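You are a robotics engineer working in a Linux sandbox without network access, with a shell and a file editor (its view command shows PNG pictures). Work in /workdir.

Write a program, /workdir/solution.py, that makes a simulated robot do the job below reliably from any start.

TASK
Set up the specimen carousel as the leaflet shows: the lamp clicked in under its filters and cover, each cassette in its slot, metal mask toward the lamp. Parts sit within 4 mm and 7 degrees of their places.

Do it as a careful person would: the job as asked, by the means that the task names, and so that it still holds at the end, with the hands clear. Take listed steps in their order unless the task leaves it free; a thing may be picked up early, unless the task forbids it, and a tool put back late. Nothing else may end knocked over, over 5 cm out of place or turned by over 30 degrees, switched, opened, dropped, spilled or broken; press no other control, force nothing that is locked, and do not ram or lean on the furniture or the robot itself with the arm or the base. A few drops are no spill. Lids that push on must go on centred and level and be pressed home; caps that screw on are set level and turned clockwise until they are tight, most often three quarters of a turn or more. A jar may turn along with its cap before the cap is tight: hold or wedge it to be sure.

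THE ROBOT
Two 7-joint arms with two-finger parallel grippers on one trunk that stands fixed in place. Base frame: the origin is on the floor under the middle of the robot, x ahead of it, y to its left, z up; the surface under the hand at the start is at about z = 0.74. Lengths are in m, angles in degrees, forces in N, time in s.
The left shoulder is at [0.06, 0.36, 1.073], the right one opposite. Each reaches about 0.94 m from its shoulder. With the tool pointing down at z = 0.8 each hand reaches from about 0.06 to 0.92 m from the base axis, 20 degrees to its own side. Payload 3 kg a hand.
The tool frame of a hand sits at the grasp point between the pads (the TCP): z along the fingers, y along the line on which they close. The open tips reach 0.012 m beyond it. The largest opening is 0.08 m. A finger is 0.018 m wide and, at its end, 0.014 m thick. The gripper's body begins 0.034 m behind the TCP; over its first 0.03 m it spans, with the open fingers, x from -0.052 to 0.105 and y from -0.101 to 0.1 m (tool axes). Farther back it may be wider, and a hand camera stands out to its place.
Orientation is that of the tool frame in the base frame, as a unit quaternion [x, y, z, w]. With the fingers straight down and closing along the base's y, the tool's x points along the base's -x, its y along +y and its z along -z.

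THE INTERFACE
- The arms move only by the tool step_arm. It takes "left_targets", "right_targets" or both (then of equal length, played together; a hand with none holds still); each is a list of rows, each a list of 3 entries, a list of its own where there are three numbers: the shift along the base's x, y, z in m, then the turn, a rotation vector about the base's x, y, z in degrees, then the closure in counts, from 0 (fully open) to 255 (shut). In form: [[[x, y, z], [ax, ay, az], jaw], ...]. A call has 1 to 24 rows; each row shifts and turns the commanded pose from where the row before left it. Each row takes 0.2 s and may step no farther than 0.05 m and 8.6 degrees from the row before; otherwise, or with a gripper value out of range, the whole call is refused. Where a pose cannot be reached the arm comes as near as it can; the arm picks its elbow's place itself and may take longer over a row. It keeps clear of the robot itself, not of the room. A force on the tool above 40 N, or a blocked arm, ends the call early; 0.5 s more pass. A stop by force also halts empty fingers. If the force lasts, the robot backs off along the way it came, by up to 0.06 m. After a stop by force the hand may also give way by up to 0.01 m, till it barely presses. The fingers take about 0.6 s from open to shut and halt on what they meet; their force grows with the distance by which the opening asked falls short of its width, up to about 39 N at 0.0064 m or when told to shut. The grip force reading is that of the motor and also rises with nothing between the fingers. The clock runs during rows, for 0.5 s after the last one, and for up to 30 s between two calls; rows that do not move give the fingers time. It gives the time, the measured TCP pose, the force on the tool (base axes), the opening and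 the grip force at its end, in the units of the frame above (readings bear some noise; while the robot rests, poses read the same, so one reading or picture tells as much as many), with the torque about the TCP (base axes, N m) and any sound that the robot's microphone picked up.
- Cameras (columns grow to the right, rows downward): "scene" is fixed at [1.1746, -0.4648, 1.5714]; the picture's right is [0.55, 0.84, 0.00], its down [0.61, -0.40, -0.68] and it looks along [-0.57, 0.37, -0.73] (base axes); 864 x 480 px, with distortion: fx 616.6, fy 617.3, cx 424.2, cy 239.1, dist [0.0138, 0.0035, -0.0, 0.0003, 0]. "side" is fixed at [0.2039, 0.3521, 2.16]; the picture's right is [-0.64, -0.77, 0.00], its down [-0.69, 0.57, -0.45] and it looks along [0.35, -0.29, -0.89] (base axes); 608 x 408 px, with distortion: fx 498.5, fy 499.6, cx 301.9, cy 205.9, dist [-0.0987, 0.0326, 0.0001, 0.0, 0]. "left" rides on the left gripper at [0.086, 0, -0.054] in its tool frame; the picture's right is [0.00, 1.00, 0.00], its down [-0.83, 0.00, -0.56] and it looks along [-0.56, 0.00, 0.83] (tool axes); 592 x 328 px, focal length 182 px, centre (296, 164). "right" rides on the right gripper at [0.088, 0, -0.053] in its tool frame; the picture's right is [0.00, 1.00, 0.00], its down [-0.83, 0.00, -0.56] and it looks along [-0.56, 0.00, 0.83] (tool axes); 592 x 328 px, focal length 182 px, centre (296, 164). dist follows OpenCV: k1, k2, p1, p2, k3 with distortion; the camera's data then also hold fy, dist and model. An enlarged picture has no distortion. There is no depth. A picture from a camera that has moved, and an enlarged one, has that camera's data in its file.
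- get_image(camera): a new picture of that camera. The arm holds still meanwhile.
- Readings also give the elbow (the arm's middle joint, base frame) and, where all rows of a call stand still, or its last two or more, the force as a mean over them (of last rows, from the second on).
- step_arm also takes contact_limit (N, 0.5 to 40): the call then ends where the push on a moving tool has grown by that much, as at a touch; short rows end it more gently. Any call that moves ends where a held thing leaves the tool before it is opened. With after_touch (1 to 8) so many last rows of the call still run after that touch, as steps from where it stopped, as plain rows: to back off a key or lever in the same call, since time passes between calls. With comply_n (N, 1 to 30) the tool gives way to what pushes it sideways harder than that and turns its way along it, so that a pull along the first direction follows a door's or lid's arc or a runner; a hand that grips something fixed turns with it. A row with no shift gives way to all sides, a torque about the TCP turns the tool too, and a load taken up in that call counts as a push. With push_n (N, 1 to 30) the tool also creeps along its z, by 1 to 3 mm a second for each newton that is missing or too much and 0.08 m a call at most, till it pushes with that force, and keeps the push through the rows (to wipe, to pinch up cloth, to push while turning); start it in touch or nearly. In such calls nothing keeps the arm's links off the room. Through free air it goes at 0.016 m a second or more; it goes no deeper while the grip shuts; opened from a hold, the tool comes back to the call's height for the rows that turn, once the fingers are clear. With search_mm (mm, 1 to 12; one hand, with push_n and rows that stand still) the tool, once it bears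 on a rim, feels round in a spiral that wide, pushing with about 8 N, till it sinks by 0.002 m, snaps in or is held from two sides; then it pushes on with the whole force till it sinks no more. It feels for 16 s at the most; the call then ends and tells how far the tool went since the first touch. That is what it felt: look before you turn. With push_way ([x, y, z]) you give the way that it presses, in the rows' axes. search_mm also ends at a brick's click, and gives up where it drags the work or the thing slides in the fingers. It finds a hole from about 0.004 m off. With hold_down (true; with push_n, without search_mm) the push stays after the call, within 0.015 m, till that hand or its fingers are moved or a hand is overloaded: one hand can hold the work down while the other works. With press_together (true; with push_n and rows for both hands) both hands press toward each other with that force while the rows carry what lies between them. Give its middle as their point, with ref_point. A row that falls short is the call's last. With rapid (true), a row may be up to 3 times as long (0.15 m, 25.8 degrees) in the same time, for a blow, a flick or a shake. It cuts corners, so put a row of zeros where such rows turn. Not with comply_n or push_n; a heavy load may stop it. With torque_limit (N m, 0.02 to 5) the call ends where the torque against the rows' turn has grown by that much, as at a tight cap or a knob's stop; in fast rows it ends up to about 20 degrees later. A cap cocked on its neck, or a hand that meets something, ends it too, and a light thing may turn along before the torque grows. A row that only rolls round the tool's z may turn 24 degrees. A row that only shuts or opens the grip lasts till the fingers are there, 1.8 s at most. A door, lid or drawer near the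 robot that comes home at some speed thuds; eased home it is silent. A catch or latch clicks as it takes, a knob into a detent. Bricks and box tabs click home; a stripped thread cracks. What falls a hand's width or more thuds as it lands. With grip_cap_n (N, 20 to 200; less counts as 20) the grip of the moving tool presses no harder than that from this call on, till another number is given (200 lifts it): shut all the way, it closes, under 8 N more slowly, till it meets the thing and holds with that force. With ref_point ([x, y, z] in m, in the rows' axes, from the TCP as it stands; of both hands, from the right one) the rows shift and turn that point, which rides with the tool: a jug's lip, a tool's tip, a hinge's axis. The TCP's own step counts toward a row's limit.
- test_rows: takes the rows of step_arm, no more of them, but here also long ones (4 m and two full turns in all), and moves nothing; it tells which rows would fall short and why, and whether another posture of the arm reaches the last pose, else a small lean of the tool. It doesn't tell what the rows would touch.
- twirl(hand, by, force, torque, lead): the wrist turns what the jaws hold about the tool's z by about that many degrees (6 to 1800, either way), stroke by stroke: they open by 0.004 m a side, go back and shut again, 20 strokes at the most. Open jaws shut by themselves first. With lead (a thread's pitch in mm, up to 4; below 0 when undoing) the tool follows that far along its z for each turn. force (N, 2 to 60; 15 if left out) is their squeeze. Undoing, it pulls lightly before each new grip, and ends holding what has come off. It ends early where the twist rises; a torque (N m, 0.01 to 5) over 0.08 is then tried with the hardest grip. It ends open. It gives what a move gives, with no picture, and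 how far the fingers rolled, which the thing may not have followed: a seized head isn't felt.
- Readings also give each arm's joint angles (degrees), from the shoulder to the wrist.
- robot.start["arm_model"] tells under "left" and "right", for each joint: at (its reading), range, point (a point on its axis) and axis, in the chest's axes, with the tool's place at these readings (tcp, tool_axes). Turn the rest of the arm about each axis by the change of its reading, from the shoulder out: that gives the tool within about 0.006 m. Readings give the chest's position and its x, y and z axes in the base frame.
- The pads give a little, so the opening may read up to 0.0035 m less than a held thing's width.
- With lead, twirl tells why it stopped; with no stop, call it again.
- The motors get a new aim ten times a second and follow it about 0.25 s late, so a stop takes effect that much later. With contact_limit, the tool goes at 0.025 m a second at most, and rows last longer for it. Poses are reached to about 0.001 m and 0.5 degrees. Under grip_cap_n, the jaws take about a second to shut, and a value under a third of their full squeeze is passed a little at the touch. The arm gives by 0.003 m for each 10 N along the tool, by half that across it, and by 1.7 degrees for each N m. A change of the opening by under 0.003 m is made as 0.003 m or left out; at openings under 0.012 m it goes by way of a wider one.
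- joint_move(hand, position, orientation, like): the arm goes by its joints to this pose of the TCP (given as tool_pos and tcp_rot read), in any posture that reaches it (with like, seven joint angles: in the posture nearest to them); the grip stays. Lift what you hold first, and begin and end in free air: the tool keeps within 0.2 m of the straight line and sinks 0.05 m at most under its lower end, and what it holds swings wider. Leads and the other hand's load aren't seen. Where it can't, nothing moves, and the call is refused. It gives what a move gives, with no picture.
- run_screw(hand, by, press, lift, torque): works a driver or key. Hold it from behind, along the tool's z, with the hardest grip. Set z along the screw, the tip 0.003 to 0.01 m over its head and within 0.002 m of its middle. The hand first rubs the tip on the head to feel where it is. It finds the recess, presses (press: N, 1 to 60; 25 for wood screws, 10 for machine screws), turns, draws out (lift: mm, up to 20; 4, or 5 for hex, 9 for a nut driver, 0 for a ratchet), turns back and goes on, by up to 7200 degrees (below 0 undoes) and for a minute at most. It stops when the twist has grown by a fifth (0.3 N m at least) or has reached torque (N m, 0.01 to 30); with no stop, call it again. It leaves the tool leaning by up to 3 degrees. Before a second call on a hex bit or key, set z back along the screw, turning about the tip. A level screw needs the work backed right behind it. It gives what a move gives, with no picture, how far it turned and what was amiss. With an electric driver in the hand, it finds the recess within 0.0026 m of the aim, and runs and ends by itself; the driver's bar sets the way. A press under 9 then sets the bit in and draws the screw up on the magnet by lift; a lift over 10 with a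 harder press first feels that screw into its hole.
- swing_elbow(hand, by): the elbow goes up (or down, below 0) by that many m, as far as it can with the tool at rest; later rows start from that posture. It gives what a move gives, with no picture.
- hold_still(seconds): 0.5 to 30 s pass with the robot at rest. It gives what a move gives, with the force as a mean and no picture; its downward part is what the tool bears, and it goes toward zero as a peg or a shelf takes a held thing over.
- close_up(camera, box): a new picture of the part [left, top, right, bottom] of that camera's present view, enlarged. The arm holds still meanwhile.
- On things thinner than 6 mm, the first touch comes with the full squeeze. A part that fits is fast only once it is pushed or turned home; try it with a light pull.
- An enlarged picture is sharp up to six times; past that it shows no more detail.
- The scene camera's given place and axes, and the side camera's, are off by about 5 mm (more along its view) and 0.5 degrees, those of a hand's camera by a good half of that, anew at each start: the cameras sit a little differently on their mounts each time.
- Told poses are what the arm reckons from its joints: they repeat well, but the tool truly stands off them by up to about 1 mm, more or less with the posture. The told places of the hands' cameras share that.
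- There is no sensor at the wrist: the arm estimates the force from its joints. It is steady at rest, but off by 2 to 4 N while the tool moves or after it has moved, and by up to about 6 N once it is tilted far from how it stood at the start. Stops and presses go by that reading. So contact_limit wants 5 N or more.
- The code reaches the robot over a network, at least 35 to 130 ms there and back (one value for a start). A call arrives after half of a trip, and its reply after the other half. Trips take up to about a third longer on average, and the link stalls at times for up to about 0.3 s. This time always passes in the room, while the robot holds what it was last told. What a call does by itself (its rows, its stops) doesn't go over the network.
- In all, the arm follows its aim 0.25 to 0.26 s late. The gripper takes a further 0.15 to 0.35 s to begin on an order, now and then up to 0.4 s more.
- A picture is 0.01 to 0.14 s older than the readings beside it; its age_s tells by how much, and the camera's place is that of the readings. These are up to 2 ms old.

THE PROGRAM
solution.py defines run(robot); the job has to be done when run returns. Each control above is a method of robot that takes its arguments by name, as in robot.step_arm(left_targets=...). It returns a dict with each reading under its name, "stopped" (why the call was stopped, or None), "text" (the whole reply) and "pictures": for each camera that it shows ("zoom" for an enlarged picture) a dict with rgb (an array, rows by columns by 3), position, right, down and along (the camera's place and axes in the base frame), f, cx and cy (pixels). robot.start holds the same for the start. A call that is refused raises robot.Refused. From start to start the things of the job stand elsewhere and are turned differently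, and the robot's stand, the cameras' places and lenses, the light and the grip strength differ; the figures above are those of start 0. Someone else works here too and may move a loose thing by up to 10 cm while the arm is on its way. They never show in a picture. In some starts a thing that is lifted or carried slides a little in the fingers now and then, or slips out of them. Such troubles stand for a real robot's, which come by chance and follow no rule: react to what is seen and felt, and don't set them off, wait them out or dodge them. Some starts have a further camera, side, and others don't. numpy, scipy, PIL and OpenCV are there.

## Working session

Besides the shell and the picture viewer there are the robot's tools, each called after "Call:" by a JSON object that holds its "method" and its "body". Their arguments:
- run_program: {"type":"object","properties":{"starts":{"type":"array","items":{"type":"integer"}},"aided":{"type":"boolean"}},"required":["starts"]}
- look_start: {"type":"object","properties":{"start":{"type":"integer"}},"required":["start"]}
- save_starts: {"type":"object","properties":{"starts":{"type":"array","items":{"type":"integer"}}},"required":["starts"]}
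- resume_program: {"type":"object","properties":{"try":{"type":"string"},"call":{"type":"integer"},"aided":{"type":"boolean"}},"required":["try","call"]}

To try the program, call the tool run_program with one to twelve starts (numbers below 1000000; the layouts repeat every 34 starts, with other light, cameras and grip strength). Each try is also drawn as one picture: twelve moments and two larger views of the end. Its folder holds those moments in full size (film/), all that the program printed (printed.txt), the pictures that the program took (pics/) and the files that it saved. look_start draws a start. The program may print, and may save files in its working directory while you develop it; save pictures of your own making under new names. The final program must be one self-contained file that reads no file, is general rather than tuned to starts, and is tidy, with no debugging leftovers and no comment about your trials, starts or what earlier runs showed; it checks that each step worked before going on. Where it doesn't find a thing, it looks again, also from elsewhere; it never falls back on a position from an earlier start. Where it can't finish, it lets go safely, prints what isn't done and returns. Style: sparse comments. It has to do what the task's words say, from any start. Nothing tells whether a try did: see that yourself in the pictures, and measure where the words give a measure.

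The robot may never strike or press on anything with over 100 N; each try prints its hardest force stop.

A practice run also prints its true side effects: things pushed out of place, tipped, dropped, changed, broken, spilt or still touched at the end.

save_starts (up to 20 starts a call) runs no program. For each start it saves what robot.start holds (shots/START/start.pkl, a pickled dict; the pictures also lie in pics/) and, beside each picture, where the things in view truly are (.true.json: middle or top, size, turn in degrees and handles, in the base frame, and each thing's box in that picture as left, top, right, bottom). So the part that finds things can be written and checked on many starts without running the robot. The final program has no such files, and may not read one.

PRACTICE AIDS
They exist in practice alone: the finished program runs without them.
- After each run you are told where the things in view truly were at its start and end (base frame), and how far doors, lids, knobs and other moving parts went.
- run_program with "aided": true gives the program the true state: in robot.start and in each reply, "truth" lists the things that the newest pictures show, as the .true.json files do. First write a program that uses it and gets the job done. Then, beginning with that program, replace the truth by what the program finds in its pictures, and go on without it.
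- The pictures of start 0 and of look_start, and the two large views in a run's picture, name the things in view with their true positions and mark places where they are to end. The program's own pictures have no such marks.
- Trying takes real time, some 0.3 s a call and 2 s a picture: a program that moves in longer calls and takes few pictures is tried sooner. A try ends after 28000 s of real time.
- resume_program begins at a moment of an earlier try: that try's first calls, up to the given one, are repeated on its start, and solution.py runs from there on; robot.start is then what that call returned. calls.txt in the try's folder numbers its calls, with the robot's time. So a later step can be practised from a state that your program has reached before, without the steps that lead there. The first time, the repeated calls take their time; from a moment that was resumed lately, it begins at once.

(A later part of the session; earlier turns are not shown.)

```bash
cd /workdir; sed -n 1,290p src/g_job.py
```

```text
# ---------------------------------------------------------------- the job

# the leaflet: the cassettes counterclockwise from the red pointer, and the order in which they go in
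RING = ("black", "red", "green", "yellow", "purple", "orange", "blue", "pink", "teal")
ORDER = ("green", "red", "black", "orange", "purple", "yellow", "teal", "pink", "blue")
TRIES = 8


def blanket(height):
    return box((300, 1400), 1200, (0, height / MM))


class Job:
    def __init__(self, robot):
        self.arms = left, right = [Arm(robot, name) for name in ("left", "right")]
        left.other, right.other = right, left
        self.carousel = Part("carousel", carousel_shape())
        self.leaflet = Part("leaflet", leaflet_shape())
        self.rack = Part("rack", rack_shape())
        self.tower = [Part("lamp", lamp_shape(), pose(44 * MM * Z), 14, push=20),
                      Part("narrow filter", filter_shape("amber", 16.4, 95), pose(42 * MM * Z), 16),
                      Part("wide filter", filter_shape("sky", 25.5, 113), pose(34 * MM * Z), 9),
                      Part("cover", cover_shape(), pose(139 * MM * Z), 8)]
        self.cassettes = [Part(colour + " cassette", cassette_shape(colour),
                               SLOTS[RING.index(colour)] @ pose(34 * MM * Z) @ turn(Z, 180), 16) for colour in ORDER]
        self.parts = self.tower + self.cassettes
        self.cloth = self.clutter = np.zeros((0, 3))
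        self.surveys = 0

    # ------------------------------------------------------------ getting about

    def loose(self, *but):
        held = [arm.held for arm in self.arms]
        return [part for part in self.parts if part.pose is not None and not part.seated and part not in [*held, *but]]

    def known(self, *but):
        return [thing for thing in [self.carousel, self.leaflet] + self.parts if thing.sure and thing not in but]

    def obstacles(self, *but):
        but = [arm.held for arm in self.arms] + list(but)
        things = [self.carousel, self.leaflet, self.rack] + self.parts
        return join(TABLE_TOP, *[thing.boxes for thing in things if thing not in but])

    def airspace(self):
        """What a hand keeps clear of on its way; it stays high until the tall things are found."""
        tall = self.carousel.sure and self.leaflet.pose is not None
        return join(self.obstacles(), blanket(TABLE + (0.04 if self.surveys and tall else 0.14 if tall else 0.28)))

    def go(self, arm, *postures, room=0.06):
        """Brings the arm to the last of the postures, with the other arm out of the way of them all."""
        if not arm.other.held and clearance(arm.boxes(np.array(postures)), arm.other.boxes()[0], 1).min() < room:
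            self.park(arm.other)
        for remedy in (lambda: arm.other.held or self.park(arm.other), lambda: arm.shift(0.05 * Z), lambda: None):
            if self.travel(arm, postures[-1]):
                return
            remedy()
        raise Trouble(f"no clear way for the {arm.name} arm")

    def travel(self, arm, q):
        if np.abs(q - arm.q).max() < 0.01:
            return True
        route = arm.route(q, join(self.airspace(), arm.other.boxes()))
        for posture in () if route is None else route:
            arm.swing_to(posture)
        return route is not None

    def park(self, arm):
        rest = np.r_[arm.rest[:6], np.clip(arm.q[6], -1.2, 1.2)]
        if not self.travel(arm, rest):
            arm.shift(0.05 * Z)
            self.travel(arm, rest)

    def withdraw(self):
        """After a mishap: opens the empty hands and draws them back from whatever they are near."""
        for arm in self.arms:
            try:
                if not arm.held and arm.jaw == 255:
                    arm.release()
                if clearance(arm.boxes(), join(self.airspace(), arm.other.boxes()))[0] < 0.015:
                    arm.line(raised(arm.tool, 0.05) if arm.held else backed(arm.tool, 0.05), touch=15)
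            except Trouble as trouble:
                print(trouble)

    # ------------------------------------------------------------ looking

    def in_the_way(self, arm):
        return join(arm.tool @ hand_boxes(arm.opening), arm.other.boxes(rigid=hand_boxes(arm.other.opening)))

    def look(self, arm, *points):
        return arm.camera.shoot(np.vstack(points), self.in_the_way(arm))

    def face(self, arm, point, towards, tilt, distance, lift=20):
        """Brings the camera to look at a point from above; whether that could be done."""
        along = heading(towards) * np.sin(np.radians(tilt)) - Z * np.cos(np.radians(tilt))
        axes = aligned(along, -heading(towards)) @ turn(Y, lift)[:3, :3]
        tool = pose(point - distance * along - axes @ arm.camera.mount[:3, 3], axes)
        postures, cost = follow(arm, [tool[None]], hand_boxes(arm.opening), self.airspace(), 0.015)
        try:
            if np.isfinite(cost[0]):
                self.go(arm, postures[0, 0])
        except Trouble as trouble:
            print(trouble)
            return False
        return np.isfinite(cost[0])

    def ring(self, arm, centre, distance=0.46):
        """Pictures of the table from four sides; from other sides each time."""
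        if not arm.other.held:
            self.park(arm.other)
        turned = (37 * self.surveys + 45) % 90 - 45
        centre = np.r_[min(centre[0], 0.68), centre[1], TABLE + 0.01]
        return [arm.camera.panorama(self.in_the_way(arm)) for towards in (80, 0, -90, -180)
                if self.face(arm, centre, (towards + turned) * arm.side, 24, distance)]

    def rings(self):
        return [view for arm in self.arms if not arm.held for view in self.ring(arm, (0.63, 0.23 * arm.side))]

    def set_carousel(self, at):
        self.carousel.place(pose(np.r_[at[:2, 3], TABLE]) @ turn(Z, azimuth(at[:3, 0])))
        for part in self.parts:
            if part.seated:
                part.place(self.carousel.pose @ part.seat)

    def calibrate(self, views):
        """Finds how the cameras truly sit on the hands, from near views of the carousel."""
        views = list(views)
        for arm in self.arms[::-1]:
            for towards, tilt in ((-150, 30), (-45, 40), (60, 30)):
                if self.face(arm, self.carousel.middle, towards * arm.side, tilt, 0.25):
                    views.append(self.look(arm, self.carousel.middle + CUBE * (0.08, 0.08, 0.01)))
        self.set_carousel(Fit(self.carousel.shape, self.carousel.pose, views, join(), UPRIGHT,
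                              reaches=(7, 5, 4, 3, 2, 1.2, 0.8), cameras=[arm.camera for arm in self.arms]).pose)

    def begin(self):
        for arm in self.arms:
            arm.shift(Z * max(0, TABLE + 0.34 - arm.tool[2, 3]))
        views = []
        for self.surveys in range(3):
            views += self.rings()
            for arm in self.arms:
                arm.camera.balance([view for view in views if view.camera is arm.camera])
            self.seek([self.carousel, self.leaflet], views)
            if self.carousel.sure and self.leaflet.sure:
                break
        self.surveys = 0
        if self.carousel.sure:
            self.calibrate(views)
            self.cloth, self.clutter = table_map(views)
            self.take_stock(views)

    def seek(self, things, views):
        """Searches the views for those of the things whose place isn't known; the clearest are settled first."""
        for count, good in ((8000, certain), (30000, certain), (30000, likely)):
            for thing in things:
                if not thing.sure:
                    area = AREA
                    if thing is self.rack:
                        area = around(np.median([part.middle for part in self.cassettes if part.sure], 0), 0.2)
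                    fit = Finder(thing.shape, views, self.known()).anywhere(area, count)
                    if good(fit) or thing is self.rack and fit and fit.quality > 0.25:
                        (self.set_carousel if thing is self.carousel else thing.place)(fit.pose)

    def recheck(self, part, views):
        """Follows a part that may have shifted, if the views show it."""
        fit = Finder(part.shape, views, self.known(part)).near(part.pose)
        if not borne_out(fit):
            part.sure = part.sure and fit.count < 120 * len(views) ** 0.5
        elif len(views) > 1 or differ(part.pose, fit.pose, 3 * MM, 4, part.shape.middle):
            part.place(fit.pose)

    def take_stock(self, views):
        for part in self.loose():
            self.recheck(part, views)
        held = [arm.held for arm in self.arms]
        self.seek([self.carousel] + [part for part in self.cassettes[:-1] + self.tower + self.cassettes[-1:]
                                     if part not in held], views)
        if any(part.sure for part in self.cassettes) and not self.surveys:
            self.seek([self.rack], views)
        self.surveys += 1

    def look_for(self, thing):
        """Looks round where a thing was last, then over the whole table."""
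        free = [arm for arm in self.arms if not arm.held]
        if thing.last_seen is not None:
            arm = max(free, key=lambda arm: arm.side * thing.last_seen[1])
            self.take_stock(self.ring(arm, thing.last_seen, 0.38))
        if not thing.sure:
            self.take_stock(self.rings())
        if not thing.sure:
            raise Trouble(f"the {thing.name} wasn't found")

    def sight(self, part, views):
        """Measures a part where it lies."""
        finder = Finder(part.shape, views, self.known(part))
        fit = finder.along(finder.near(part.pose), NEARBY)
        if not borne_out(fit):
            part.sure = False
            raise Trouble(f"the {part.name} isn't where it was")
        part.place(fit.pose)

    def sight_load(self, arm, *views):
        """Measures how the hand holds its part, from its own view or the given ones."""
        part = arm.held
        views = views or [self.look(arm, apply(part.pose, part.shape.corners))]
        fit = Finder(part.shape, views, self.known(part)).in_hand(part.pose, arm.tool)
        if fit.quality > 0.2:
            part.place(pose(fit.slips.get(views[0], 0 * Z)) @ fit.pose)
            arm.hold(part)
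        return fit

    def sight_carousel(self, arm, view):
        """The carousel's pose as this view has it."""
        known = self.known(self.carousel, *[part for part in self.parts if part.seated])
        finder = Finder(self.carousel.shape, [view], self.known(self.carousel))
        fit = finder.best([self.carousel.pose], LEVEL)
        if fit.quality < 0.3:
            wide = arm.camera.panorama(self.in_the_way(arm))
            fit = Finder(self.carousel.shape, [wide], known).anywhere(around(self.carousel.middle, 0.22))
            self.carousel.sure = False
            if likely(fit):
                self.set_carousel(fit.pose)
            raise Trouble("the carousel isn't where it was")
        self.set_carousel(fit.pose)
        return fit.pose

    # ------------------------------------------------------------ picking up

    def seating_grips(self, arm, part):
        found = part.shape.grips[part.shape.grips["seats"]]
        found["cost"] += seat_tracks(arm, part, found["tool"], self.carousel.pose @ part.seat, self.obstacles(part))[2]
        return found

    def laying_grips(self, part):
        found = part.shape.grips
        found = found[angle((part.shape.laid[:, None] @ found["tool"])[..., :3, 2], -Z).min(0) < 35]
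        return found[found["cost"] < found["cost"].min() + 1.2]

    def plan_pick(self, part, ends, fixed):
        """The best way to pick a part up, so that it gets into one of the arms' end grips:
        the cost, the arm, the grip, the room beside each finger and the postures; or None."""
        found, rooms = approachable(part, fixed, self.cloth)
        best = np.argsort(found["cost"] - 10 * found["seats"])[:250]
        found, rooms = found[best], rooms[best]
        plans = []
        for arm in self.arms if len(found) else ():
            own, others = ends[arm], ends[arm.other]
            others = others[np.argsort(others["cost"])[:12]]
            same = np.abs(found["tool"][:, None] - own["tool"]).max((2, 3)) < 1e-6
            direct = np.where(same, own["cost"], np.inf).min(1)
            passed = HANDOVER + (crowding(found["tool"], others["tool"], found["width"].max()) + others["cost"]).min(1)
            cost = found["cost"] + np.minimum(DETOUR, np.minimum(direct, passed))
            tools = part.pose @ found["tool"]
            far = size(tools[:, :3, 3] - 0.207 * tools[:, :3, 2] - arm.chain.points[1]) > 0.85
            some = np.argsort(cost + 100 * far)[:80]
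            postures, strain = follow(arm, [tools[some], backed(tools[some])], join(), fixed, 5 * MM)
            cost = cost[some] + strain + travel(arm, postures[:, -1])
            k = cost.argmin()
            plans.append((cost[k], arm, found[some[k]], rooms[some[k]], postures[k]))
        return min((plan for plan in plans if np.isfinite(plan[0])), key=lambda plan: plan[0], default=None)

    def blocker(self, part, ends, waiting):
        """A loose part that lies on this one or keeps the hands from it; or None."""
        others = self.loose(part, *waiting)
        on_top = [other for other in others if covers(other, part)]
        if on_top:
            return max(on_top, key=lambda other: other.middle[2])
        plan = self.plan_pick(part, ends, self.obstacles(part))
        if plan and plan[0] < 7:
            return None
        free = self.plan_pick(part, ends, self.obstacles(part, *others))
        if not free or plan and plan[0] < free[0] + 4:
            return None
        tool = part.pose @ free[2]["tool"]
        hand = join(tool, backed(tool, 0.03), backed(tool))[:, None] @ hand_boxes(free[2]["width"] + 2 * free[3])
        return min(others, key=lambda other: clearance(hand, other.boxes).min())

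    def pick(self, part, ends, waiting):
        """Picks a part up, having put aside what is in the way; gives the arm that holds it."""
        views, doubted = [], []
        for _ in range(20):
            blocker = self.blocker(part, ends, waiting)
            if blocker:
                self.move(blocker, waiting + [part])
                views = []
                continue
            plan = self.plan_pick(part, ends, self.obstacles(part))
            if not plan:
                part.sure = False
                raise Trouble(f"no hand gets at the {part.name}")
            _, arm, grip, room, postures = plan
```

```bash
cd /workdir; sed -n 291,550p src/g_job.py; cat dev.py
```

```text
            gap, tilt = apart(backed(part.pose @ grip["tool"]), arm.tool)
            arm.set_jaws(grip["width"] + 2 * room)
            if views and views[-1].camera is arm.camera and gap < 0.03 and tilt < 20:
                break
            self.go(arm, *postures)
            wide = self.look(arm, part.middle + CUBE * (0.1, 0.1, 0.01))
            views = [self.look(arm, apply(part.pose, part.shape.corners), part.middle + CUBE * 0.03)]
            self.sight(part, views)
            neighbours = [other for other in self.loose(part) if other.sure and size(other.middle - part.middle) < 0.11]
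            for other in neighbours:
                self.recheck(other, [wide])
            if not all(other.sure or other in doubted for other in neighbours):
                doubted += neighbours
                self.take_stock(self.ring(arm, part.middle, 0.38))
                views = []
        else:
            raise Trouble(f"the {part.name} doesn't come free")
        self.close_on(arm, part, grip, views)
        return arm

    def close_on(self, arm, part, grip, views):
        if differ(backed(part.pose @ grip["tool"]), arm.tool, 4 * MM, 3):
            arm.line(backed(part.pose @ grip["tool"]))
        arm.line(backed(part.pose @ grip["tool"], 0.03))
        before = part.pose
        self.sight(part, views[-1:] + [self.look(arm, apply(part.pose, part.shape.corners))])
        if differ(before, part.pose, 6 * MM, 8, part.shape.middle):
            raise Trouble(f"the {part.name} has shifted")
        tool = part.pose @ grip["tool"]
        arm.line(backed(tool, 0.02))
        arm.line(tool, step=0.004, touch=7)
        short = (tool - arm.tool)[:3, 3] @ tool[:3, 2]
        reach = apply(inverse(arm.tool) @ part.pose, part.shape.corners)[:, 2]
        if short > 6 * MM or reach.min() > TIP - 2 * MM or not arm.grasp(grip["width"]):
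            part.misses.append(tool)
            raise Trouble(f"the fingers missed the {part.name}")
        arm.hold(part)
        arm.shift(0.025 * Z, step=0.006)
        arm.shift(0.045 * Z, step=0.015)
        self.sight_load(arm)

    # ------------------------------------------------------------ passing on and putting down

    def hand_over(self, giver, takes):
        """Passes the held part to the other hand; whether there was a way."""
        plan = meeting(giver, takes, self.airspace())
        if not plan:
            return False
        (grip, gives, gets), part, taker = plan, giver.held, giver.other
        self.go(giver, *gives[::-1], room=0.03)
        taker.set_jaws(grip["width"] + 16 * MM)
        self.go(taker, *gets)
        for distance in (BACK, 0.03):
            tool = part.pose @ grip["tool"]
            if distance < BACK:
                taker.line(backed(tool, distance))
            corners = apply(part.pose, part.shape.corners)
            fit = self.sight_load(giver, self.look(taker, corners), self.look(giver, corners))
            giver.check(giver.pause())
            if fit.quality <= 0.2 or differ(tool, part.pose @ grip["tool"], 0.012, 12):
                raise Trouble(f"the {part.name} isn't where the {taker.name} hand expects it")
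        tool = part.pose @ grip["tool"]
        taker.line(backed(tool, 0.016))
        taker.line(tool, step=0.004, touch=7)
        if apart(tool, taker.tool)[0] > 3 * MM or not taker.grasp(grip["width"]):
            taker.release(8 * MM)
            taker.line(backed(taker.tool))
            raise Trouble(f"the {taker.name} hand missed the {part.name}")
        giver.release(6 * MM)
        part.pose = taker.tool @ inverse(grip["tool"])
        taker.hold(part)
        giver.line(backed(giver.tool), step=0.02)
        corners = apply(part.pose, part.shape.corners)
        self.sight_load(taker, self.look(taker, corners), self.look(giver, corners))
        return True

    def free_spots(self):
        """Bare places on the table, those in both arms' reach first."""
        spots = GRID[11:56:3, 20:-20:3].reshape(-1, 3)
        taken = np.vstack([self.clutter] + [part.middle for part in self.loose()])
        spots = spots[size(spots[:, None, :2] - taken[:, :2]).min(1) > 0.075]
        room = clearance(pose(spots)[:, None] @ drum(75, (2, 150)), self.obstacles()[1:], 0.05)
        order = np.argsort(size((spots - (0.42, 0, TABLE)) * (1.3, 1, 0)) - 2 * room)
        return spots[order][room[order] > 0][:60]

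    def put_down(self, arm):
        """Puts the held part on a free place; whether there was one."""
        plan = resting_track(arm, self.free_spots(), join(self.obstacles(), self.seats(self.parts)))
        if not plan:
            return False
        (tool, postures), part = plan, arm.held
        self.go(arm, *postures)
        arm.line(raised(tool, 0.02))
        arm.line(raised(tool, -0.008), step=0.004, touch=6)
        arm.release()
        part.place(part.pose)
        arm.line(backed(arm.tool, 0.02), step=0.01)
        arm.shift(0.06 * Z)
        self.sight(part, [self.look(arm, apply(part.pose, part.shape.corners))])
        return True

    # ------------------------------------------------------------ seating

    def line_up(self, arm, turned):
        """The tool's pose that puts the held part on its seat, from one picture of both."""
        part = arm.held
        place = self.carousel.pose @ part.seat
        view = self.look(arm, apply(part.pose, part.shape.corners), apply(place, CUBE * (0.03, 0.03, 0)),
                         self.carousel.middle + CUBE * (0.04, 0.04, 0))
        if self.sight_load(arm, view).quality <= 0.2:
            raise Trouble(f"the {part.name} can't be made out in the hand")
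        goal = self.sight_carousel(arm, view) @ part.seat @ turned @ inverse(arm.grip)
        if size((goal - arm.tool)[:2, 3]) > 0.02 or apart(goal, arm.tool)[1] > 8:
            raise Trouble(f"the {part.name} has shifted in the hand")
        return goal

    def seat(self, arm):
        """Sets the held part in its place; whether the arm reaches it with this grip."""
        part = arm.held
        (turned,), (postures,), (cost,) = seat_tracks(arm, part, inverse(arm.grip)[None],
                                                      self.carousel.pose @ part.seat, self.obstacles())
        if not np.isfinite(cost):
            return False
        self.go(arm, *postures)
        goal = self.line_up(arm, turned)
        hover = (arm.tool - goal)[2, 3]
        arm.line(raised(goal, hover))
        try:
            arm.line(raised(goal, part.mouth + 7 * MM), step=0.005, touch=9)
            for height in (5, 4):
                goal = self.line_up(arm, turned)
                arm.line(raised(goal, part.mouth + height * MM), touch=9)
            self.press_home(arm, goal)
        except Trouble:
            if arm.held:
                arm.shift(Z * (hover - (arm.tool - goal)[2, 3]), step=0.01)
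            raise
        arm.release()
        arm.line(backed(arm.tool, 0.02), step=0.007)
        arm.shift(0.04 * Z)
        self.inspect(arm, part)
        return True

    def press_home(self, arm, goal):
        part = arm.held

        def to_go():
            return (arm.tool - goal)[2, 3]

        reply = arm.line(raised(goal, -(3 + 0.3 * part.push) * MM), step=0.003, touch=part.push)
        if to_go() > 0.4 * part.mouth:
            part.misses.append(goal)
            if len(part.misses) % 2:
                raise Trouble(f"the {part.name} didn't go in")
            reply = arm.pause(4, push_n=part.push + 3, search_mm=4, push_way=[0, 0, -1])
            arm.check(reply)
        latches = part is self.tower[0]
        if to_go() > (1.5 * MM if latches and "heard" not in reply["text"] else 0.4 * part.mouth):
            raise Trouble(f"the {part.name} didn't go home")

    def inspect(self, arm, part):
        """Checks that a part stands in its place."""
        place = self.carousel.pose @ part.seat
        view = self.look(arm, apply(place, part.shape.corners), self.carousel.middle + CUBE * (0.05, 0.05, 0))
        part.place(place)
        place = self.sight_carousel(arm, view) @ part.seat
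        fit = Finder(part.shape, [view], self.known(part)).near(place)
        part.place(fit.pose)
        part.seated = fit.quality > 0.2 and not differ(place, part.pose, 3.5 * MM, 6, part.shape.middle)
        if not part.seated:
            part.sure = False
            raise Trouble(f"the {part.name} doesn't sit right")
        part.place(place)

    # ------------------------------------------------------------ the whole

    def move(self, part, waiting=()):
        """Brings a part to its seat, or aside if other parts are waiting for it to be out of their way."""
        if not self.carousel.sure:
            self.look_for(self.carousel)
        if not part.sure:
            self.look_for(part)
        laying = self.laying_grips(part)
        ends = {arm: laying if waiting else self.seating_grips(arm, part) for arm in self.arms}
        if not any(arm.held is part for arm in self.arms):
            self.pick(part, ends, list(waiting))
        for _ in range(4):
            arm, = [arm for arm in self.arms if arm.held is part]
            if not waiting and self.seat(arm):
                return
            if not waiting and self.hand_over(arm, ends[arm.other]):
                continue
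            if self.put_down(arm):
                return
            if not self.hand_over(arm, laying):
                break
        raise Trouble(f"no way on with the {part.name}")

    def let_go(self, keep=None):
        """Puts down what the hands hold."""
        for arm in self.arms:
            if arm.held not in (None, keep):
                self.move(arm.held, [self.carousel])

    def seats(self, parts):
        return join(*[self.carousel.pose @ part.seat @ part.shape.boxes for part in parts])

    def make_room(self):
        """Puts aside the parts that would be hard to get at by their turn, when the carousel has filled."""
        for part in self.loose():
            if part.sure and size(part.middle - self.carousel.middle) < 0.23:
                bare = self.obstacles(*self.loose())
                now, then = [approachable(part, fixed, self.cloth)[0]["cost"].min(initial=20)
                             for fixed in (bare, join(bare, self.seats(self.parts[:self.parts.index(part)])))]
                if then > max(now + 1, 3):
                    self.move(part, [self.carousel])

    def install(self, part):
        for attempt in range(TRIES):
            if part.seated:
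                return
            try:
                self.let_go(keep=part)
                if attempt < 3 and not any(arm.held for arm in self.arms):
                    self.make_room()
                self.move(part)
            except Trouble as trouble:
                print(trouble)
                self.withdraw()

    def work(self):
        self.begin()
        for _ in range(2):
            for part in self.parts:
                below = self.tower[:self.tower.index(part)] if part in self.tower else []
                if self.carousel.pose is not None and all(other.seated for other in below):
                    self.install(part)

    def finish(self):
        for step in (self.let_go, self.let_go, *[lambda arm=arm: self.park(arm) for arm in self.arms]):
            try:
                step()
            except Trouble as trouble:
                print(trouble)
                self.withdraw()
        missing = [part.name for part in self.parts if not part.seated]
        print("Not done: " + ", ".join(missing) if missing else "The carousel is set up.")


def run(robot):
    job = Job(robot)
    try:
        job.work()
    except Trouble as trouble:
        print(trouble)
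    job.finish()
# dev wrapper: logs and saves views; the program itself never sees the truth
import sys,os,time,pickle,functools,traceback
os.environ.setdefault('OMP_NUM_THREADS','1'); os.environ.setdefault('OPENBLAS_NUM_THREADS','1')
sys.path.insert(0,'/workdir')
import lib
from lib import *
np.set_printoptions(precision=1,suppress=True,linewidth=200)
class S: t=0; truth=[]; job=None; n=0; fit=None; depth=0; f=None
def log(*a): print('%6.1f'%S.t,*a,file=S.f,flush=True)
class Spy:
    def __init__(s,r): s.r=r; s.start=r.start; s.Refused=r.Refused; s.calls=0
    def __getattr__(s,k):
        def f(**a):
            r=getattr(s.r,k)(**a); s.calls+=1; S.t=r.get('time',S.t); S.calls=s.calls
            if r.get('truth'): S.truth=r['truth']
            heard=[l for l in r['text'].split('\n') if 'heard' in l or 'search' in l]
            if r['stopped'] or heard: log('   #%d'%s.calls,k,(r['stopped'] or '')[:90],heard,[np.array(r.get(n+'_ft_force',0)) for n in('left','right') if n+'_targets' in a])
            return r
        return f
def err(part,P):
    key={'lamp':'xenon','cover':'cover','narrow filter':'narrow','wide filter':'wide'}.get(part.name,part.name.split()[-1])
    m=apply(P,part.shape.middle); c=[t for t in S.truth if key in t['name']]
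    if not c: return ''
    t=min(c,key=lambda t:size(m-t['centre'])); s='err %s tilt %.1f/%d'%((m-t['centre'])*1e3,angle(P[:3,2],Z),t['tilt'])
    if key=='cassette': s+=' yaw %.1f'%((azimuth(P[:3,1])-t['yaw']+90)%180-90)
    return s
def save(tag,part,views,known,start):
    S.n+=1
    pickle.dump(dict(tag=tag,name=part.name,pose=part.pose,start=start,known=[(k.name,k.pose) for k in known],truth=S.truth,tools={a.name:a.tool for a in S.job.arms},
      views=[dict(png=cv2.imencode('.png',v.rgb)[1],told=v.told,f=v.f,centre=v.centre,cam=v.camera.name,offset=v.camera.offset,gain=v.camera.gain,blockers=v.blockers,shrink=v.shrink) for v in views]),open('rec/%03d_%s_%s.pkl'%(S.n,tag,part.name.split()[0]),'wb'))
    return S.n
b0=Finder.best
def best(s,*a,**k):
    r=b0(s,*a,**k); S.fit=r; S.views=s.views; return r
Finder.best=best
def fq(): return 's%.2f q%.2f n%d'%(S.fit.score,S.fit.quality,S.fit.count) if S.fit else 'none'
def wrap(name,after):
    f0=getattr(Job,name)
    def f(j,*a,**k):
        part=next((x for x in a if isinstance(x,Part)),None) or next((x.held for x in a if isinstance(x,Arm)),None); start=part.pose if part else None; r=None
        try: r=f0(j,*a,**k); return r
        finally:
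            try: after(j,part,start,a,r)
            except Exception: log(traceback.format_exc(limit=-1))
    setattr(Job,name,f)
def seen(tag):
    def after(j,part,start,a,r):
        if part.pose is None: return
        d=apart(start,part.pose,part.shape.middle)
        if tag=='recheck' and d[0]<0.003 and part.sure: return
        n=save(tag,part,S.views,j.known(part),start)
        log(' ',n,tag,part.name.split()[0],fq(),'moved %.1f %.1f'%(d[0]*1e3,d[1]),err(part,part.pose),'' if part.sure else 'UNSURE')
    return after
for n in('sight','sight_load','inspect','recheck'): wrap(n,seen(n))
def stock(j,*a):
    log('stock',' | '.join('%s %s'%(p.name.split()[0],'?' if not p.sure else '') for p in j.parts+[j.rack,j.leaflet,j.carousel] if not p.sure),'cloth',len(j.cloth))
    if j.surveys==1:
        s=int(os.getcwd().split('start')[-1]); pickle.dump(({p.name:p.pose for p in j.parts+[j.rack,j.leaflet,j.carousel]},j.cloth,j.clutter),open('/workdir/data/%d.world'%(s%34),'wb'))
        log('cams',[(untwist(x.camera.offset)*([1e3]*3+[57]*3),x.camera.gain*100) for x in j.arms])
    save('stock',j.carousel,a[2][0],j.known(),None)
wrap('take_stock',stock)
def lined(j,part,start,a,r):
    if r is not None: log('    line_up',(r-a[0].tool)[:3,3]*1e3,'%.1f deg'%apart(r,a[0].tool)[1],'carousel',fq(),(S.fit.pose[2,3]-TABLE).round(4))
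wrap('line_up',lined)
wrap('press_home',lambda j,p,s,a,r:log('    pressed, to go',(a[0].tool-a[1])[:3,3]*1e3))
wrap('hand_over',lambda j,p,s,a,r:log('  hand_over',r))
wrap('put_down',lambda j,p,s,a,r:log('  put_down',r))
c0=Job.close_on
def close_on(j,arm,part,grip,views):
    G=grip['tool']; log('  close_on #%d'%S.calls,arm.name,part.name,'cost %.1f w %.0f open %.0f'%(grip['cost'],grip['width']*1e3,arm.opening*1e3),'tip',apply(G,TIP*Z)*1e3,'z',G[:3,2]*10); return c0(j,arm,part,grip,views)
Job.close_on=close_on
m0=Job.move
def move(j,part,waiting=()): log('MOVE #%d'%S.calls,part.name,[w.name for w in waiting]); return m0(j,part,waiting)
Job.move=move
g0=Arm.grasp
def grasp(a,w): r=g0(a,w); log('    grasp',a.name,'%.1f/%.1f'%(a.opening*1e3,w*1e3),r); return r
Arm.grasp=grasp
def say(*a): print('%.0f'%S.t,str(a[0])[:110]); log('!!',*a)
lib.print=say
def run(robot,upto=None,fn=None):
    os.makedirs('rec',exist_ok=True); S.f=open('log.txt','w'); S.calls=0; t0=time.time(); robot=Spy(robot)
    j=S.job=Job(robot)
    if upto:
        i0=Job.install
        Job.install=lambda j,p:i0(j,p) if j.parts.index(p) in upto else None
    try: j.work()
    except Trouble as t: say(t)
    j.finish(); print('sim %.0f real %.0f cpu %.0f'%(S.t,time.time()-t0,time.process_time()))
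```

```bash
cd /workdir; cut -c1-170 runs/012_start0/log.txt | head -120
```

```text
  65.5 stock  cloth 335
  65.5 cams [(array([-1.3,  0.6, -3.9, -0.1,  0.1, -0.2]), array([101.5,  99. ,  99.5])), (array([-0.8,  5.3, -0.8,  0.4, -0.2, -0.1]), array([ 99.6,  99.8, 100.7]))]
  65.5 MOVE #81 lamp []
  88.7   2 sight lamp s0.69 q0.57 n103 moved 1.3 0.1 err [-0.5  0.6  0.8] tilt 0.4/0 
  88.7   3 recheck narrow s0.16 q0.54 n171 moved 0.0 0.0 err [0.  2.  1.4] tilt 0.8/0 UNSURE
 105.3 stock  cloth 335
 110.0   5 sight lamp s0.67 q0.63 n103 moved 1.7 0.2 err [0.6 1.  1.5] tilt 0.3/0 
 110.0   close_on #121 left lamp cost 0.0 w 16 open 28 tip [ 0.  0. 78.] z [  0.   0. -10.]
 111.8   6 sight lamp s0.70 q0.66 n205 moved 0.1 0.7 err [0.5 1.  1.6] tilt 0.9/0 
 116.0     grasp left 14.5/15.5 True
 119.0   7 sight_load lamp s0.52 q0.50 n86 moved 0.7 0.2 err [1.6 0.8 1.4] tilt 1.3/0 
 121.9   8 sight_load lamp s0.35 q0.42 n88 moved 0.6 0.3 err [1.6 0.3 2.7] tilt 0.2/1 
 121.9     line_up [ -0.1   0.3 -45.1] 0.3 deg carousel s0.70 q0.53 n387 0.0007
 124.6   9 sight_load lamp s0.36 q0.40 n88 moved 0.5 0.4 err [1.5 0.4 2.4] tilt 0.6/2 
 124.6     line_up [ -0.5  -0.4 -20.8] 0.5 deg carousel s0.69 q0.51 n378 0.0005
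 125.7   10 sight_load lamp s0.37 q0.44 n87 moved 0.3 0.2 err [ 1.  -0.1  1.8] tilt 0.2/1 
 125.7     line_up [  0.6  -0.6 -19.1] 0.2 deg carousel s0.73 q0.52 n378 0.0007
 129.6    #139 step_arm stopped in row 9 (left hand): the force on the tool changed by as much as was asked; the c ['heard: snap'] [array([ 1.2, -0.7,  3. ])]
 129.6     pressed, to go [ 2.1 -0.8  1.2]
 133.2   11 inspect lamp s0.23 q0.63 n84 moved 2.5 2.7 err [-0.3  0.5  2. ] tilt 2.3/0 UNSURE
 133.2 !! the lamp doesn't sit right
 133.2 MOVE #143 lamp []
 152.4 stock  cloth 335
 158.2   13 sight lamp s0.23 q0.63 n83 moved 0.0 0.0 err [ 0.1  0.5 -0.5] tilt 0.1/0 UNSURE
 158.2 !! the lamp isn't where it was
 158.2 MOVE #180 lamp []
 180.0 stock  cloth 335
 184.8   15 sight lamp s0.22 q0.61 n84 moved 0.0 0.0 err [ 0.1  0.5 -1. ] tilt 0.1/0 UNSURE
 184.8 !! the lamp isn't where it was
 184.8 MOVE #216 lamp []
 202.6 stock  cloth 335
 207.6   17 sight lamp s0.23 q0.64 n81 moved 0.0 0.0 err [ 0.2  0.4 -1. ] tilt 0.1/0 UNSURE
 207.6 !! the lamp isn't where it was
 207.6 MOVE #251 lamp []
 227.4 stock  cloth 335
 232.1   19 sight lamp s0.22 q0.61 n85 moved 0.0 0.0 err [ 0.2  0.7 -1. ] tilt 0.2/0 UNSURE
 232.1 !! the lamp isn't where it was
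 232.1 MOVE #286 lamp []
 251.5 stock  cloth 335
 255.8   21 sight lamp s0.22 q0.62 n84 moved 0.0 0.0 err [ 0.3  0.5 -1. ] tilt 0.1/0 UNSURE
 255.8 !! the lamp isn't where it was
 255.8 MOVE #321 lamp []
 274.1 stock  cloth 335
 278.9   23 sight lamp s0.23 q0.64 n82 moved 0.0 0.0 err [ 0.3  0.5 -0.9] tilt 0.2/0 UNSURE
 278.9 !! the lamp isn't where it was
 278.9 MOVE #356 lamp []
 297.8 stock  cloth 335
 302.8   25 sight lamp s0.22 q0.61 n84 moved 0.0 0.0 err [ 0.3  0.6 -1. ] tilt 0.2/0 UNSURE
 302.8 !! the lamp isn't where it was
 302.8 MOVE #391 green cassette []
 308.3   26 sight green s0.76 q0.74 n171 moved 1.4 0.9 err [0.3 0.4 0. ] tilt 108.9/109 yaw -0.2 
 308.3   close_on #395 right green cassette cost 0.4 w 38 open 50 tip [ 6.8  0.  42.8] z [9.7 0.  2.6]
 310.4   27 sight green s0.87 q0.77 n352 moved 0.2 0.1 err [ 0.2  0.3 -0.1] tilt 108.8/109 yaw -0.2 
 315.1     grasp right 37.6/37.5 True
 318.1   28 sight_load green s0.73 q0.61 n178 moved 0.5 0.9 err [0.6 0.3 0.2] tilt 108.6/109 yaw 0.0 
 332.6   29 sight_load green s0.79 q0.47 n366 moved 1.3 0.3 err [-0.2  1.9  0.1] tilt 52.3/52 yaw -0.0 
 334.8   30 sight_load green s0.82 q0.48 n368 moved 0.3 0.1 err [-0.4  1.8  0.2] tilt 52.3/52 yaw 0.0 
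 340.0     grasp left 25.2/25.6 True
 342.9   31 sight_load green s0.88 q0.50 n341 moved 0.8 0.2 err [ 0.2  1.2 -0.1] tilt 52.3/52 yaw 0.3 
 342.9   hand_over True
 354.5   32 sight_load green s0.63 q0.48 n172 moved 1.0 0.4 err [-0.6  0.7  1. ] tilt 0.3/0 yaw 0.6 
 354.5     line_up [ -0.2  -1.3 -44.1] 0.3 deg carousel s0.61 q0.66 n337 0.001
 357.4   33 sight_load green s0.62 q0.52 n175 moved 1.3 0.3 err [-0.4  1.   0.6] tilt 0.0/0 yaw 0.8 
 357.4     line_up [  0.7   0.3 -23. ] 0.2 deg carousel s0.57 q0.62 n301 0.0008
 358.5   34 sight_load green s0.62 q0.54 n174 moved 1.0 0.4 err [-0.4  0.4  0.2] tilt 0.1/0 yaw 0.5 
 358.5     line_up [  0.4  -0.2 -21.2] 0.3 deg carousel s0.53 q0.61 n298 0.0011
 362.2    #431 step_arm stopped in row 9 (left hand): the force on the tool changed by as much as was asked; the c [] [array([0.2, 0.8, 3.8])]
 362.2     pressed, to go [ 0.2  0.1 -0.6]
 365.9   35 inspect green s0.36 q0.43 n170 moved 0.5 0.2 err [0.  0.4 0.7] tilt 0.2/0 yaw -0.3 
 365.9 MOVE #435 red cassette []
 375.7   36 sight red s0.73 q0.64 n212 moved 3.7 1.5 err [ 0.7  0.3 -0.3] tilt 94.2/94 yaw -0.2 
 375.7   close_on #440 right red cassette cost 0.4 w 38 open 50 tip [-7.  0. 59.] z [-10.   0.  -0.]
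 378.3   37 sight red s0.85 q0.66 n408 moved 0.3 0.2 err [ 0.7  0.2 -0. ] tilt 94.2/94 yaw -0.1 
 382.8     grasp right 37.6/37.5 True
 386.0   38 sight_load red s0.61 q0.58 n179 moved 1.0 0.3 err [ 1.3 -0.5 -0.1] tilt 94.0/94 yaw -0.2 
 394.8   39 sight_load red s0.56 q0.43 n361 moved 0.8 0.6 err [ 0.1  1.8 -0.6] tilt 49.6/50 yaw -0.3 
 397.0   40 sight_load red s0.56 q0.47 n361 moved 0.5 0.1 err [ 0.1  1.5 -0.5] tilt 49.7/50 yaw -0.4 
 402.2     grasp left 25.2/25.6 True
 404.9   41 sight_load red s0.72 q0.49 n374 moved 0.4 0.3 err [0.  2.3 0.3] tilt 50.0/50 yaw -0.3 
 404.9   hand_over True
 414.0   42 sight_load red s0.50 q0.37 n165 moved 1.2 0.5 err [-0.5  1.5  0.4] tilt 0.3/0 yaw -0.1 
 414.0     line_up [   0.4   -0.5 -119.1] 0.4 deg carousel s0.68 q0.68 n299 0.0005
 419.7   43 sight_load red s0.51 q0.40 n164 moved 0.3 0.4 err [-0.4  1.2  0.7] tilt 0.1/0 yaw -0.5 
 419.7     line_up [ -0.1  -0.4 -21. ] 0.2 deg carousel s0.68 q0.57 n240 0.0008
 420.8   44 sight_load red s0.51 q0.36 n165 moved 0.1 0.1 err [-0.3  1.3  0.6] tilt 0.1/0 yaw -0.3 
 420.8     line_up [ -0.2  -0.5 -21. ] 0.1 deg carousel s0.66 q0.56 n239 0.0008
 424.7    #476 step_arm stopped in row 9 (left hand): the force on the tool changed by as much as was asked; the c [] [array([-0.7, -0.3,  3.2])]
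 424.7     pressed, to go [ 0.2 -0.2 -0. ]
 428.5   45 inspect red s0.26 q0.31 n170 moved 0.3 0.1 err [0.4 1.6 0.7] tilt 0.1/0 yaw -0.3 
 428.5 MOVE #480 black cassette []
 438.8   46 sight black s0.77 q0.59 n191 moved 2.7 0.7 err [ 0.6  1.6 -0.2] tilt 91.8/91 yaw 0.2 
 443.1   47 sight black s0.77 q0.62 n192 moved 1.9 1.0 err [ 0.8 -0.2  0.4] tilt 91.4/91 yaw 0.1 
 443.1   close_on #489 right black cassette cost 1.6 w 38 open 50 tip [ 3.4  0.7 77. ] z [ 9.8  2.1 -0. ]
 445.9   48 sight black s0.88 q0.65 n384 moved 0.5 0.6 err [ 0.9 -0.4  0.8] tilt 91.5/91 yaw 0.1 
 450.4     grasp right 37.6/37.5 True
 453.4   49 sight_load black s0.67 q0.60 n186 moved 0.8 1.0 err [0.5 0.3 0.5] tilt 91.0/91 yaw 0.2 
 461.8   50 sight_load black s0.81 q0.51 n378 moved 1.9 0.8 err [0.1 1.6 0. ] tilt 44.9/45 yaw -0.3 
 464.1   51 sight_load black s0.77 q0.51 n334 moved 0.3 0.1 err [0.2 1.8 0.1] tilt 44.7/45 yaw -0.2 
 469.6     grasp left 25.2/25.6 True
 472.4   52 sight_load black s0.79 q0.46 n354 moved 1.1 0.5 err [-1.1  1.6  1. ] tilt 44.6/45 yaw -0.2 
 472.4   hand_over True
 478.9   53 sight_load black s0.45 q0.46 n171 moved 0.3 0.1 err [-0.4  0.6  0.4] tilt 0.3/0 yaw -0.2 
 478.9     line_up [   0.     0.3 -119.2] 0.3 deg carousel s0.73 q0.66 n305 0.0003
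 484.6   54 sight_load black s0.33 q0.46 n171 moved 0.5 0.2 err [-0.2  1.2  0.6] tilt 0.4/0 yaw -0.3 
 484.6     line_up [ -0.4   0.1 -23.2] 0.3 deg carousel s0.69 q0.54 n236 0.0005
 485.8   55 sight_load black s0.33 q0.44 n175 moved 0.2 0.2 err [-0.5  0.9  0.6] tilt 0.2/0 yaw -0.1 
 485.8     line_up [ -0.5  -0.1 -21.1] 0.3 deg carousel s0.66 q0.52 n233 0.0005
 489.5    #525 step_arm stopped in row 9 (left hand): the force on the tool changed by as much as was asked; the c [] [array([-0.5,  0.9,  2.1])]
 489.5     pressed, to go [ 0.2 -0.4  0. ]
 493.0   56 inspect black s0.19 q0.46 n170 moved 0.5 0.2 err [-0.9  2.   0.6] tilt 0.1/0 yaw 0.7 
 493.0 MOVE #529 orange cassette []
 502.5   57 sight orange s0.77 q0.63 n186 moved 1.7 1.3 err [0.4 0.2 0.1] tilt 90.6/90 yaw 0.2 
 502.5   close_on #534 right orange cassette cost 1.0 w 38 open 50 tip [ 3.5  0.  77. ] z [10.  0. -0.]
 504.9   58 sight orange s0.89 q0.66 n372 moved 0.1 0.2 err [0.4 0.  0.1] tilt 90.6/90 yaw 0.2 
 509.1     grasp right 37.2/37.5 True
 512.1   59 sight_load orange s0.75 q0.61 n167 moved 1.4 1.6 err [0.8 0.5 0.7] tilt 89.5/89 yaw -0.0 
 520.3   60 sight_load orange s0.66 q0.37 n359 moved 1.7 1.0 err [-0.5  1.8  1. ] tilt 44.7/45 yaw 0.1 
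 522.5   61 sight_load orange s0.59 q0.40 n298 moved 0.9 0.2 err [0.6 0.4 0.7] tilt 44.9/45 yaw 0.1 
 527.8     grasp left 25.2/25.6 True
 530.6   62 sight_load orange s0.84 q0.48 n355 moved 0.5 0.2 err [0.1 1.3 0.4] tilt 44.7/45 yaw 0.1 
```

```bash
cd /workdir; for s in 0 2 5 23; do echo "== $s"; grep -E '!!|MOVE|#[0-9]+ (step|joint)' runs/012_start$s/log.txt | cut -c1-140 | awk '{k=$2$3$4$5$6; if($2=="MOVE")k="M"$4$5; if(seen[k]++<2) print}' | head -48; done
```

```text
== 0
  65.5 MOVE #81 lamp []
 129.6    #139 step_arm stopped in row 9 (left hand): the force on the tool changed by as much as was asked; the c ['heard: snap'] [array([ 
 133.2 !! the lamp doesn't sit right
 133.2 MOVE #143 lamp []
 158.2 !! the lamp isn't where it was
 184.8 !! the lamp isn't where it was
 302.8 MOVE #391 green cassette []
 362.2    #431 step_arm stopped in row 9 (left hand): the force on the tool changed by as much as was asked; the c [] [array([0.2, 0.8, 3.8]
 365.9 MOVE #435 red cassette []
 424.7    #476 step_arm stopped in row 9 (left hand): the force on the tool changed by as much as was asked; the c [] [array([-0.7, -0.3,  3
 428.5 MOVE #480 black cassette []
 489.5    #525 step_arm stopped in row 9 (left hand): the force on the tool changed by as much as was asked; the c [] [array([-0.5,  0.9,  2
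 493.0 MOVE #529 orange cassette []
 549.3    #571 step_arm stopped in row 9 (left hand): the force on the tool changed by as much as was asked; the c [] [array([-0.5,  1.1,  2
 552.8 MOVE #575 purple cassette []
 582.6    #593 step_arm stopped in row 7 (right hand): the force on the tool changed by as much as was asked; the  [] [array([2.4, 0.3, 1.6]
 586.3 MOVE #597 purple cassette []
 631.6 !! the right arm refused a move: it found no way there; nothing moved
 631.6 !! the right arm refused a move: it found no way there; nothing moved
 670.7 !! Not done: lamp, narrow filter, wide filter, cover, purple cassette, yellow cassette, teal cassette, pink cassette, blue cassette
== 2
  66.3 MOVE #82 lamp []
 117.3    #106 step_arm stopped in row 9 (right hand): the force on the tool changed by as much as was asked; the  ['heard: snap'] [array([-
 121.5 !! the lamp doesn't sit right
 121.5 MOVE #110 lamp []
 150.8 !! the lamp isn't where it was
 174.8 !! the lamp isn't where it was
 290.2 MOVE #356 green cassette []
 326.8    #382 step_arm stopped in row 1 (right hand): the held thing left the tool; the commanded pose is now the [] [array([ 1.5, -1.1, -1
 343.6    #396 step_arm stopped in row 9 (right hand): the force on the tool changed by as much as was asked; the  [] [array([-0.7, -0.4, -0
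 347.5 !! the green cassette doesn't sit right
 347.5 MOVE #400 green cassette []
 399.5    #455 step_arm stopped in row 9 (left hand): the force on the tool changed by as much as was asked; the c [] [array([ 1.7, -0.4,  1
 403.2 MOVE #459 red cassette []
 419.7 !! the left arm refused a move: it found no way there; nothing moved
 419.7 MOVE #471 red cassette []
 419.7 !! the left arm refused a move: it found no way there; nothing moved
 429.1    #475 step_arm stopped in row 7 (left hand): the force on the tool changed by as much as was asked; the c [] [array([0.3, 0.1, 0.8]
 433.2 MOVE #479 black cassette []
 494.0    #525 step_arm stopped in row 9 (left hand): the force on the tool changed by as much as was asked; the c [] [array([ 0.4, -0.1,  0
 497.4 MOVE #529 orange cassette []
 553.1    #570 step_arm stopped in row 9 (right hand): the force on the tool changed by as much as was asked; the  [] [array([-1.1,  0.2, -0
 556.5 MOVE #574 purple cassette []
 585.3 !! the fingers missed the purple cassette
 589.5 MOVE #593 purple cassette []
 606.1 !! the fingers missed the purple cassette
 623.2    #623 step_arm stopped in row 6 (left hand): the force on the tool changed by as much as was asked; the c [] [array([ 0.7, -1.1,  0
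 633.4    #631 step_arm stopped in row 6 (left hand): the force on the tool changed by as much as was asked; the c [] [array([-0.3,  0.9, -0
 644.1    #640 step_arm stopped in row 6 (left hand): the force on the tool changed by as much as was asked; the c [] [array([0.8, 0.7, 1.5]
 655.1    #649 step_arm stopped in row 6 (left hand): the force on the tool changed by as much as was asked; the c [] [array([ 1.3, -1.5,  0
 665.8    #657 step_arm stopped in row 6 (left hand): the force on the tool changed by as much as was asked; the c [] [array([1.5, 0. , 1.4]
 677.9    #666 step_arm stopped in row 5 (left hand): the force on the tool changed by as much as was asked; the c [] [array([-0.3,  1.1,  1
 680.5 MOVE #667 yellow cassette []
 697.5    #678 step_arm stopped in row 5 (left hand): the force on the tool changed by as much as was asked; the c [] [array([ 0.5,  1.4, -0
 703.4 MOVE #681 yellow cassette []
 740.9    #727 step_arm stopped in row 4 (right hand): the force on the tool changed by as much as was asked; the  [] [array([-0.4,  1.3,  1
 760.0    #737 step_arm stopped in row 5 (left hand): the force on the tool changed by as much as was asked; the c [] [array([-0.9, -0.3,  2
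 784.5    #756 step_arm stopped in row 6 (left hand): the force on the tool changed by as much as was asked; the c [] [array([0.5, 0.5, 1.5]
 788.2 MOVE #760 teal cassette []
 849.1    #802 step_arm stopped in row 9 (right hand): the force on the tool changed by as much as was asked; the  [] [array([-1.3,  0.7,  0
 852.8 MOVE #806 pink cassette []
 870.8    #816 step_arm stopped in row 4 (left hand): the force on the tool changed by as much as was asked; the c [] [array([1.3, 0.6, 0.2]
 873.4 MOVE #817 pink cassette []
 882.1    #824 step_arm stopped in row 5 (left hand): the force on the tool changed by as much as was asked; the c [] [array([1.4, 1.4, 0.4]
 893.0    #832 step_arm stopped in row 5 (left hand): the force on the tool changed by as much as was asked; the c [] [array([-0.5,  0.6,  0
 917.4 !! the pink cassette isn't where the right hand expects it
 938.0 !! the right arm refused a move: it found no way there; nothing moved
 958.5    #878 step_arm stopped in row 9 (right hand): the force on the tool changed by as much as was asked; the  [] [array([-2.3,  1.8,  0
 962.2 MOVE #882 blue cassette []
== 5
  71.5 MOVE #83 lamp []
 150.5    #139 step_arm stopped in row 10 (left hand): the force on the tool changed by as much as was asked; the  ['heard: snap'] [array([ 
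 154.1 !! the lamp doesn't sit right
 154.1 MOVE #143 lamp []
 180.6 !! the lamp isn't where it was
 205.6 !! the lamp isn't where it was
 350.1 MOVE #350 green cassette []
 394.7 !! the green cassette wasn't found
 394.7 MOVE #419 green cassette []
 463.1 !! the green cassette wasn't found
 860.1 MOVE #896 red cassette []
 890.7 !! the right arm fell short: out of reach
 890.7 MOVE #902 red cassette []
 897.0 !! the right arm fell short: out of reach
 904.5    #912 step_arm stopped in row 2 (right hand): the force on the tool passed its limit at 40 N (the reading [] [array([1.9, 0.4, 2.2]
 961.2    #956 step_arm stopped in row 9 (left hand): the force on the tool changed by as much as was asked; the c [] [array([ 0.4, -2.6,  3
 964.8 MOVE #960 black cassette []
1000.6 !! the black cassette wasn't found
1000.6 MOVE #1025 black cassette []
1075.3 !! the black cassette wasn't found
1447.3 MOVE #1502 orange cassette []
1478.0    #1511 step_arm stopped in row 6 (right hand): the force on the tool changed by as much as was asked; the  [] [array([1.2, 0.1, 2.5
1526.2    #1545 step_arm stopped in row 9 (left hand): the force on the tool changed by as much as was asked; the c [] [array([-2.7, -1.4,  
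1530.2 MOVE #1549 purple cassette []
1541.7 MOVE #1555 purple cassette []
1549.0    #1561 step_arm stopped in row 2 (right hand): the force on the tool passed its limit at 44 N (the reading [] [array([ 1. , -1.8,  
1553.7    #1565 step_arm stopped in row 2 (right hand): the force on the tool passed its limit at 48 N (the reading [] [array([ 3.6, -0.7,  
1558.0    #1569 step_arm stopped in row 2 (right hand): the force on the tool passed its limit at 45 N (the reading [] [array([ 3.1, -3.6,  
1562.5    #1573 step_arm stopped in row 2 (right hand): the force on the tool passed its limit at 47 N (the reading [] [array([ 2.8, -1.7,  
1566.8    #1577 step_arm stopped in row 2 (right hand): the force on the tool passed its limit at 46 N (the reading [] [array([ 2.4, -3. ,  
1571.4    #1581 step_arm stopped in row 2 (right hand): the force on the tool passed its limit at 47 N (the reading [] [array([ 1.6, -1.8,  
1575.8    #1585 step_arm stopped in row 2 (right hand): the force on the tool passed its limit at 49 N (the reading [] [array([ 2.7, -2.6,  
1575.8 MOVE #1585 yellow cassette []
1634.7    #1627 step_arm stopped in row 9 (right hand): the force on the tool changed by as much as was asked; the  [] [array([ 1.1, -0.5,  
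1638.3 MOVE #1631 teal cassette []
1681.9 !! the teal cassette wasn't found
1681.9 MOVE #1698 teal cassette []
1737.3 !! the teal cassette wasn't found
2107.4 MOVE #2175 pink cassette []
2178.0    #2216 step_arm stopped in row 9 (left hand): the force on the tool changed by as much as was asked; the c [] [array([ 0.9, -1.1,  
2181.9 MOVE #2220 blue cassette []
2191.5 MOVE #2223 blue cassette []
2424.9    #2472 step_arm stopped in row 9 (left hand): the force on the tool changed by as much as was asked; the c [] [array([-0.3, -1.8,  
2927.3    #3064 step_arm stopped in row 4 (left hand): the force on the tool changed by as much as was asked; the c [] [array([-1.7, -2.5,  
2927.3 !! the fingers missed the purple cassette
2937.0    #3072 step_arm stopped in row 5 (left hand): the force on the tool changed by as much as was asked; the c [] [array([ 0.9, -1.4,  
2937.0 !! the fingers missed the purple cassette
2948.7    #3082 step_arm stopped in row 4 (left hand): the force on the tool changed by as much as was asked; the c [] [array([ 1.2, -2.3,  
== 23
  66.5 MOVE #83 lamp []
 112.5    #104 step_arm stopped in row 9 (left hand): the force on the tool changed by as much as was asked; the c ['heard: snap'] [array([-
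 116.3 MOVE #108 narrow filter []
 145.5    #130 step_arm stopped in row 9 (left hand): the force on the tool changed by as much as was asked; the c [] [array([-0.4,  0.9, -0
 149.2 !! the narrow filter doesn't sit right
 149.2 MOVE #134 narrow filter []
 199.7    #187 step_arm stopped in row 9 (left hand): the force on the tool changed by as much as was asked; the c [] [array([-1.7, -0.3,  1
 203.1 !! the narrow filter doesn't sit right
 249.6    #244 step_arm stopped in row 9 (left hand): the force on the tool changed by as much as was asked; the c [] [array([-2. , -1.5, -0
 298.8    #302 step_arm stopped in row 9 (left hand): the force on the tool changed by as much as was asked; the c [] [array([-1.4,  0. , -1
 346.6    #359 step_arm stopped in row 9 (left hand): the force on the tool changed by as much as was asked; the c [] [array([-1.3, -0.2, -1
 395.9    #416 step_arm stopped in row 8 (left hand): the force on the tool changed by as much as was asked; the c [] [array([-2.3,  2.4,  0
 444.3    #473 step_arm stopped in row 9 (left hand): the force on the tool changed by as much as was asked; the c [] [array([-1. ,  1.4,  0
 492.4    #530 step_arm stopped in row 9 (left hand): the force on the tool changed by as much as was asked; the c [] [array([-0.8, -1.7, -2
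 495.9 MOVE #534 green cassette []
 550.2    #575 step_arm stopped in row 9 (right hand): the force on the tool changed by as much as was asked; the  [] [array([0.2, 0.9, 0.7]
 553.6 MOVE #579 red cassette []
 594.5 !! the left arm refused a move: it found no way there; nothing moved
 594.5 MOVE #610 red cassette []
 594.5 !! the left arm refused a move: it found no way there; nothing moved
 653.9 !! Not done: narrow filter, wide filter, cover, red cassette, black cassette, orange cassette, purple cassette, yellow cassette, teal
```

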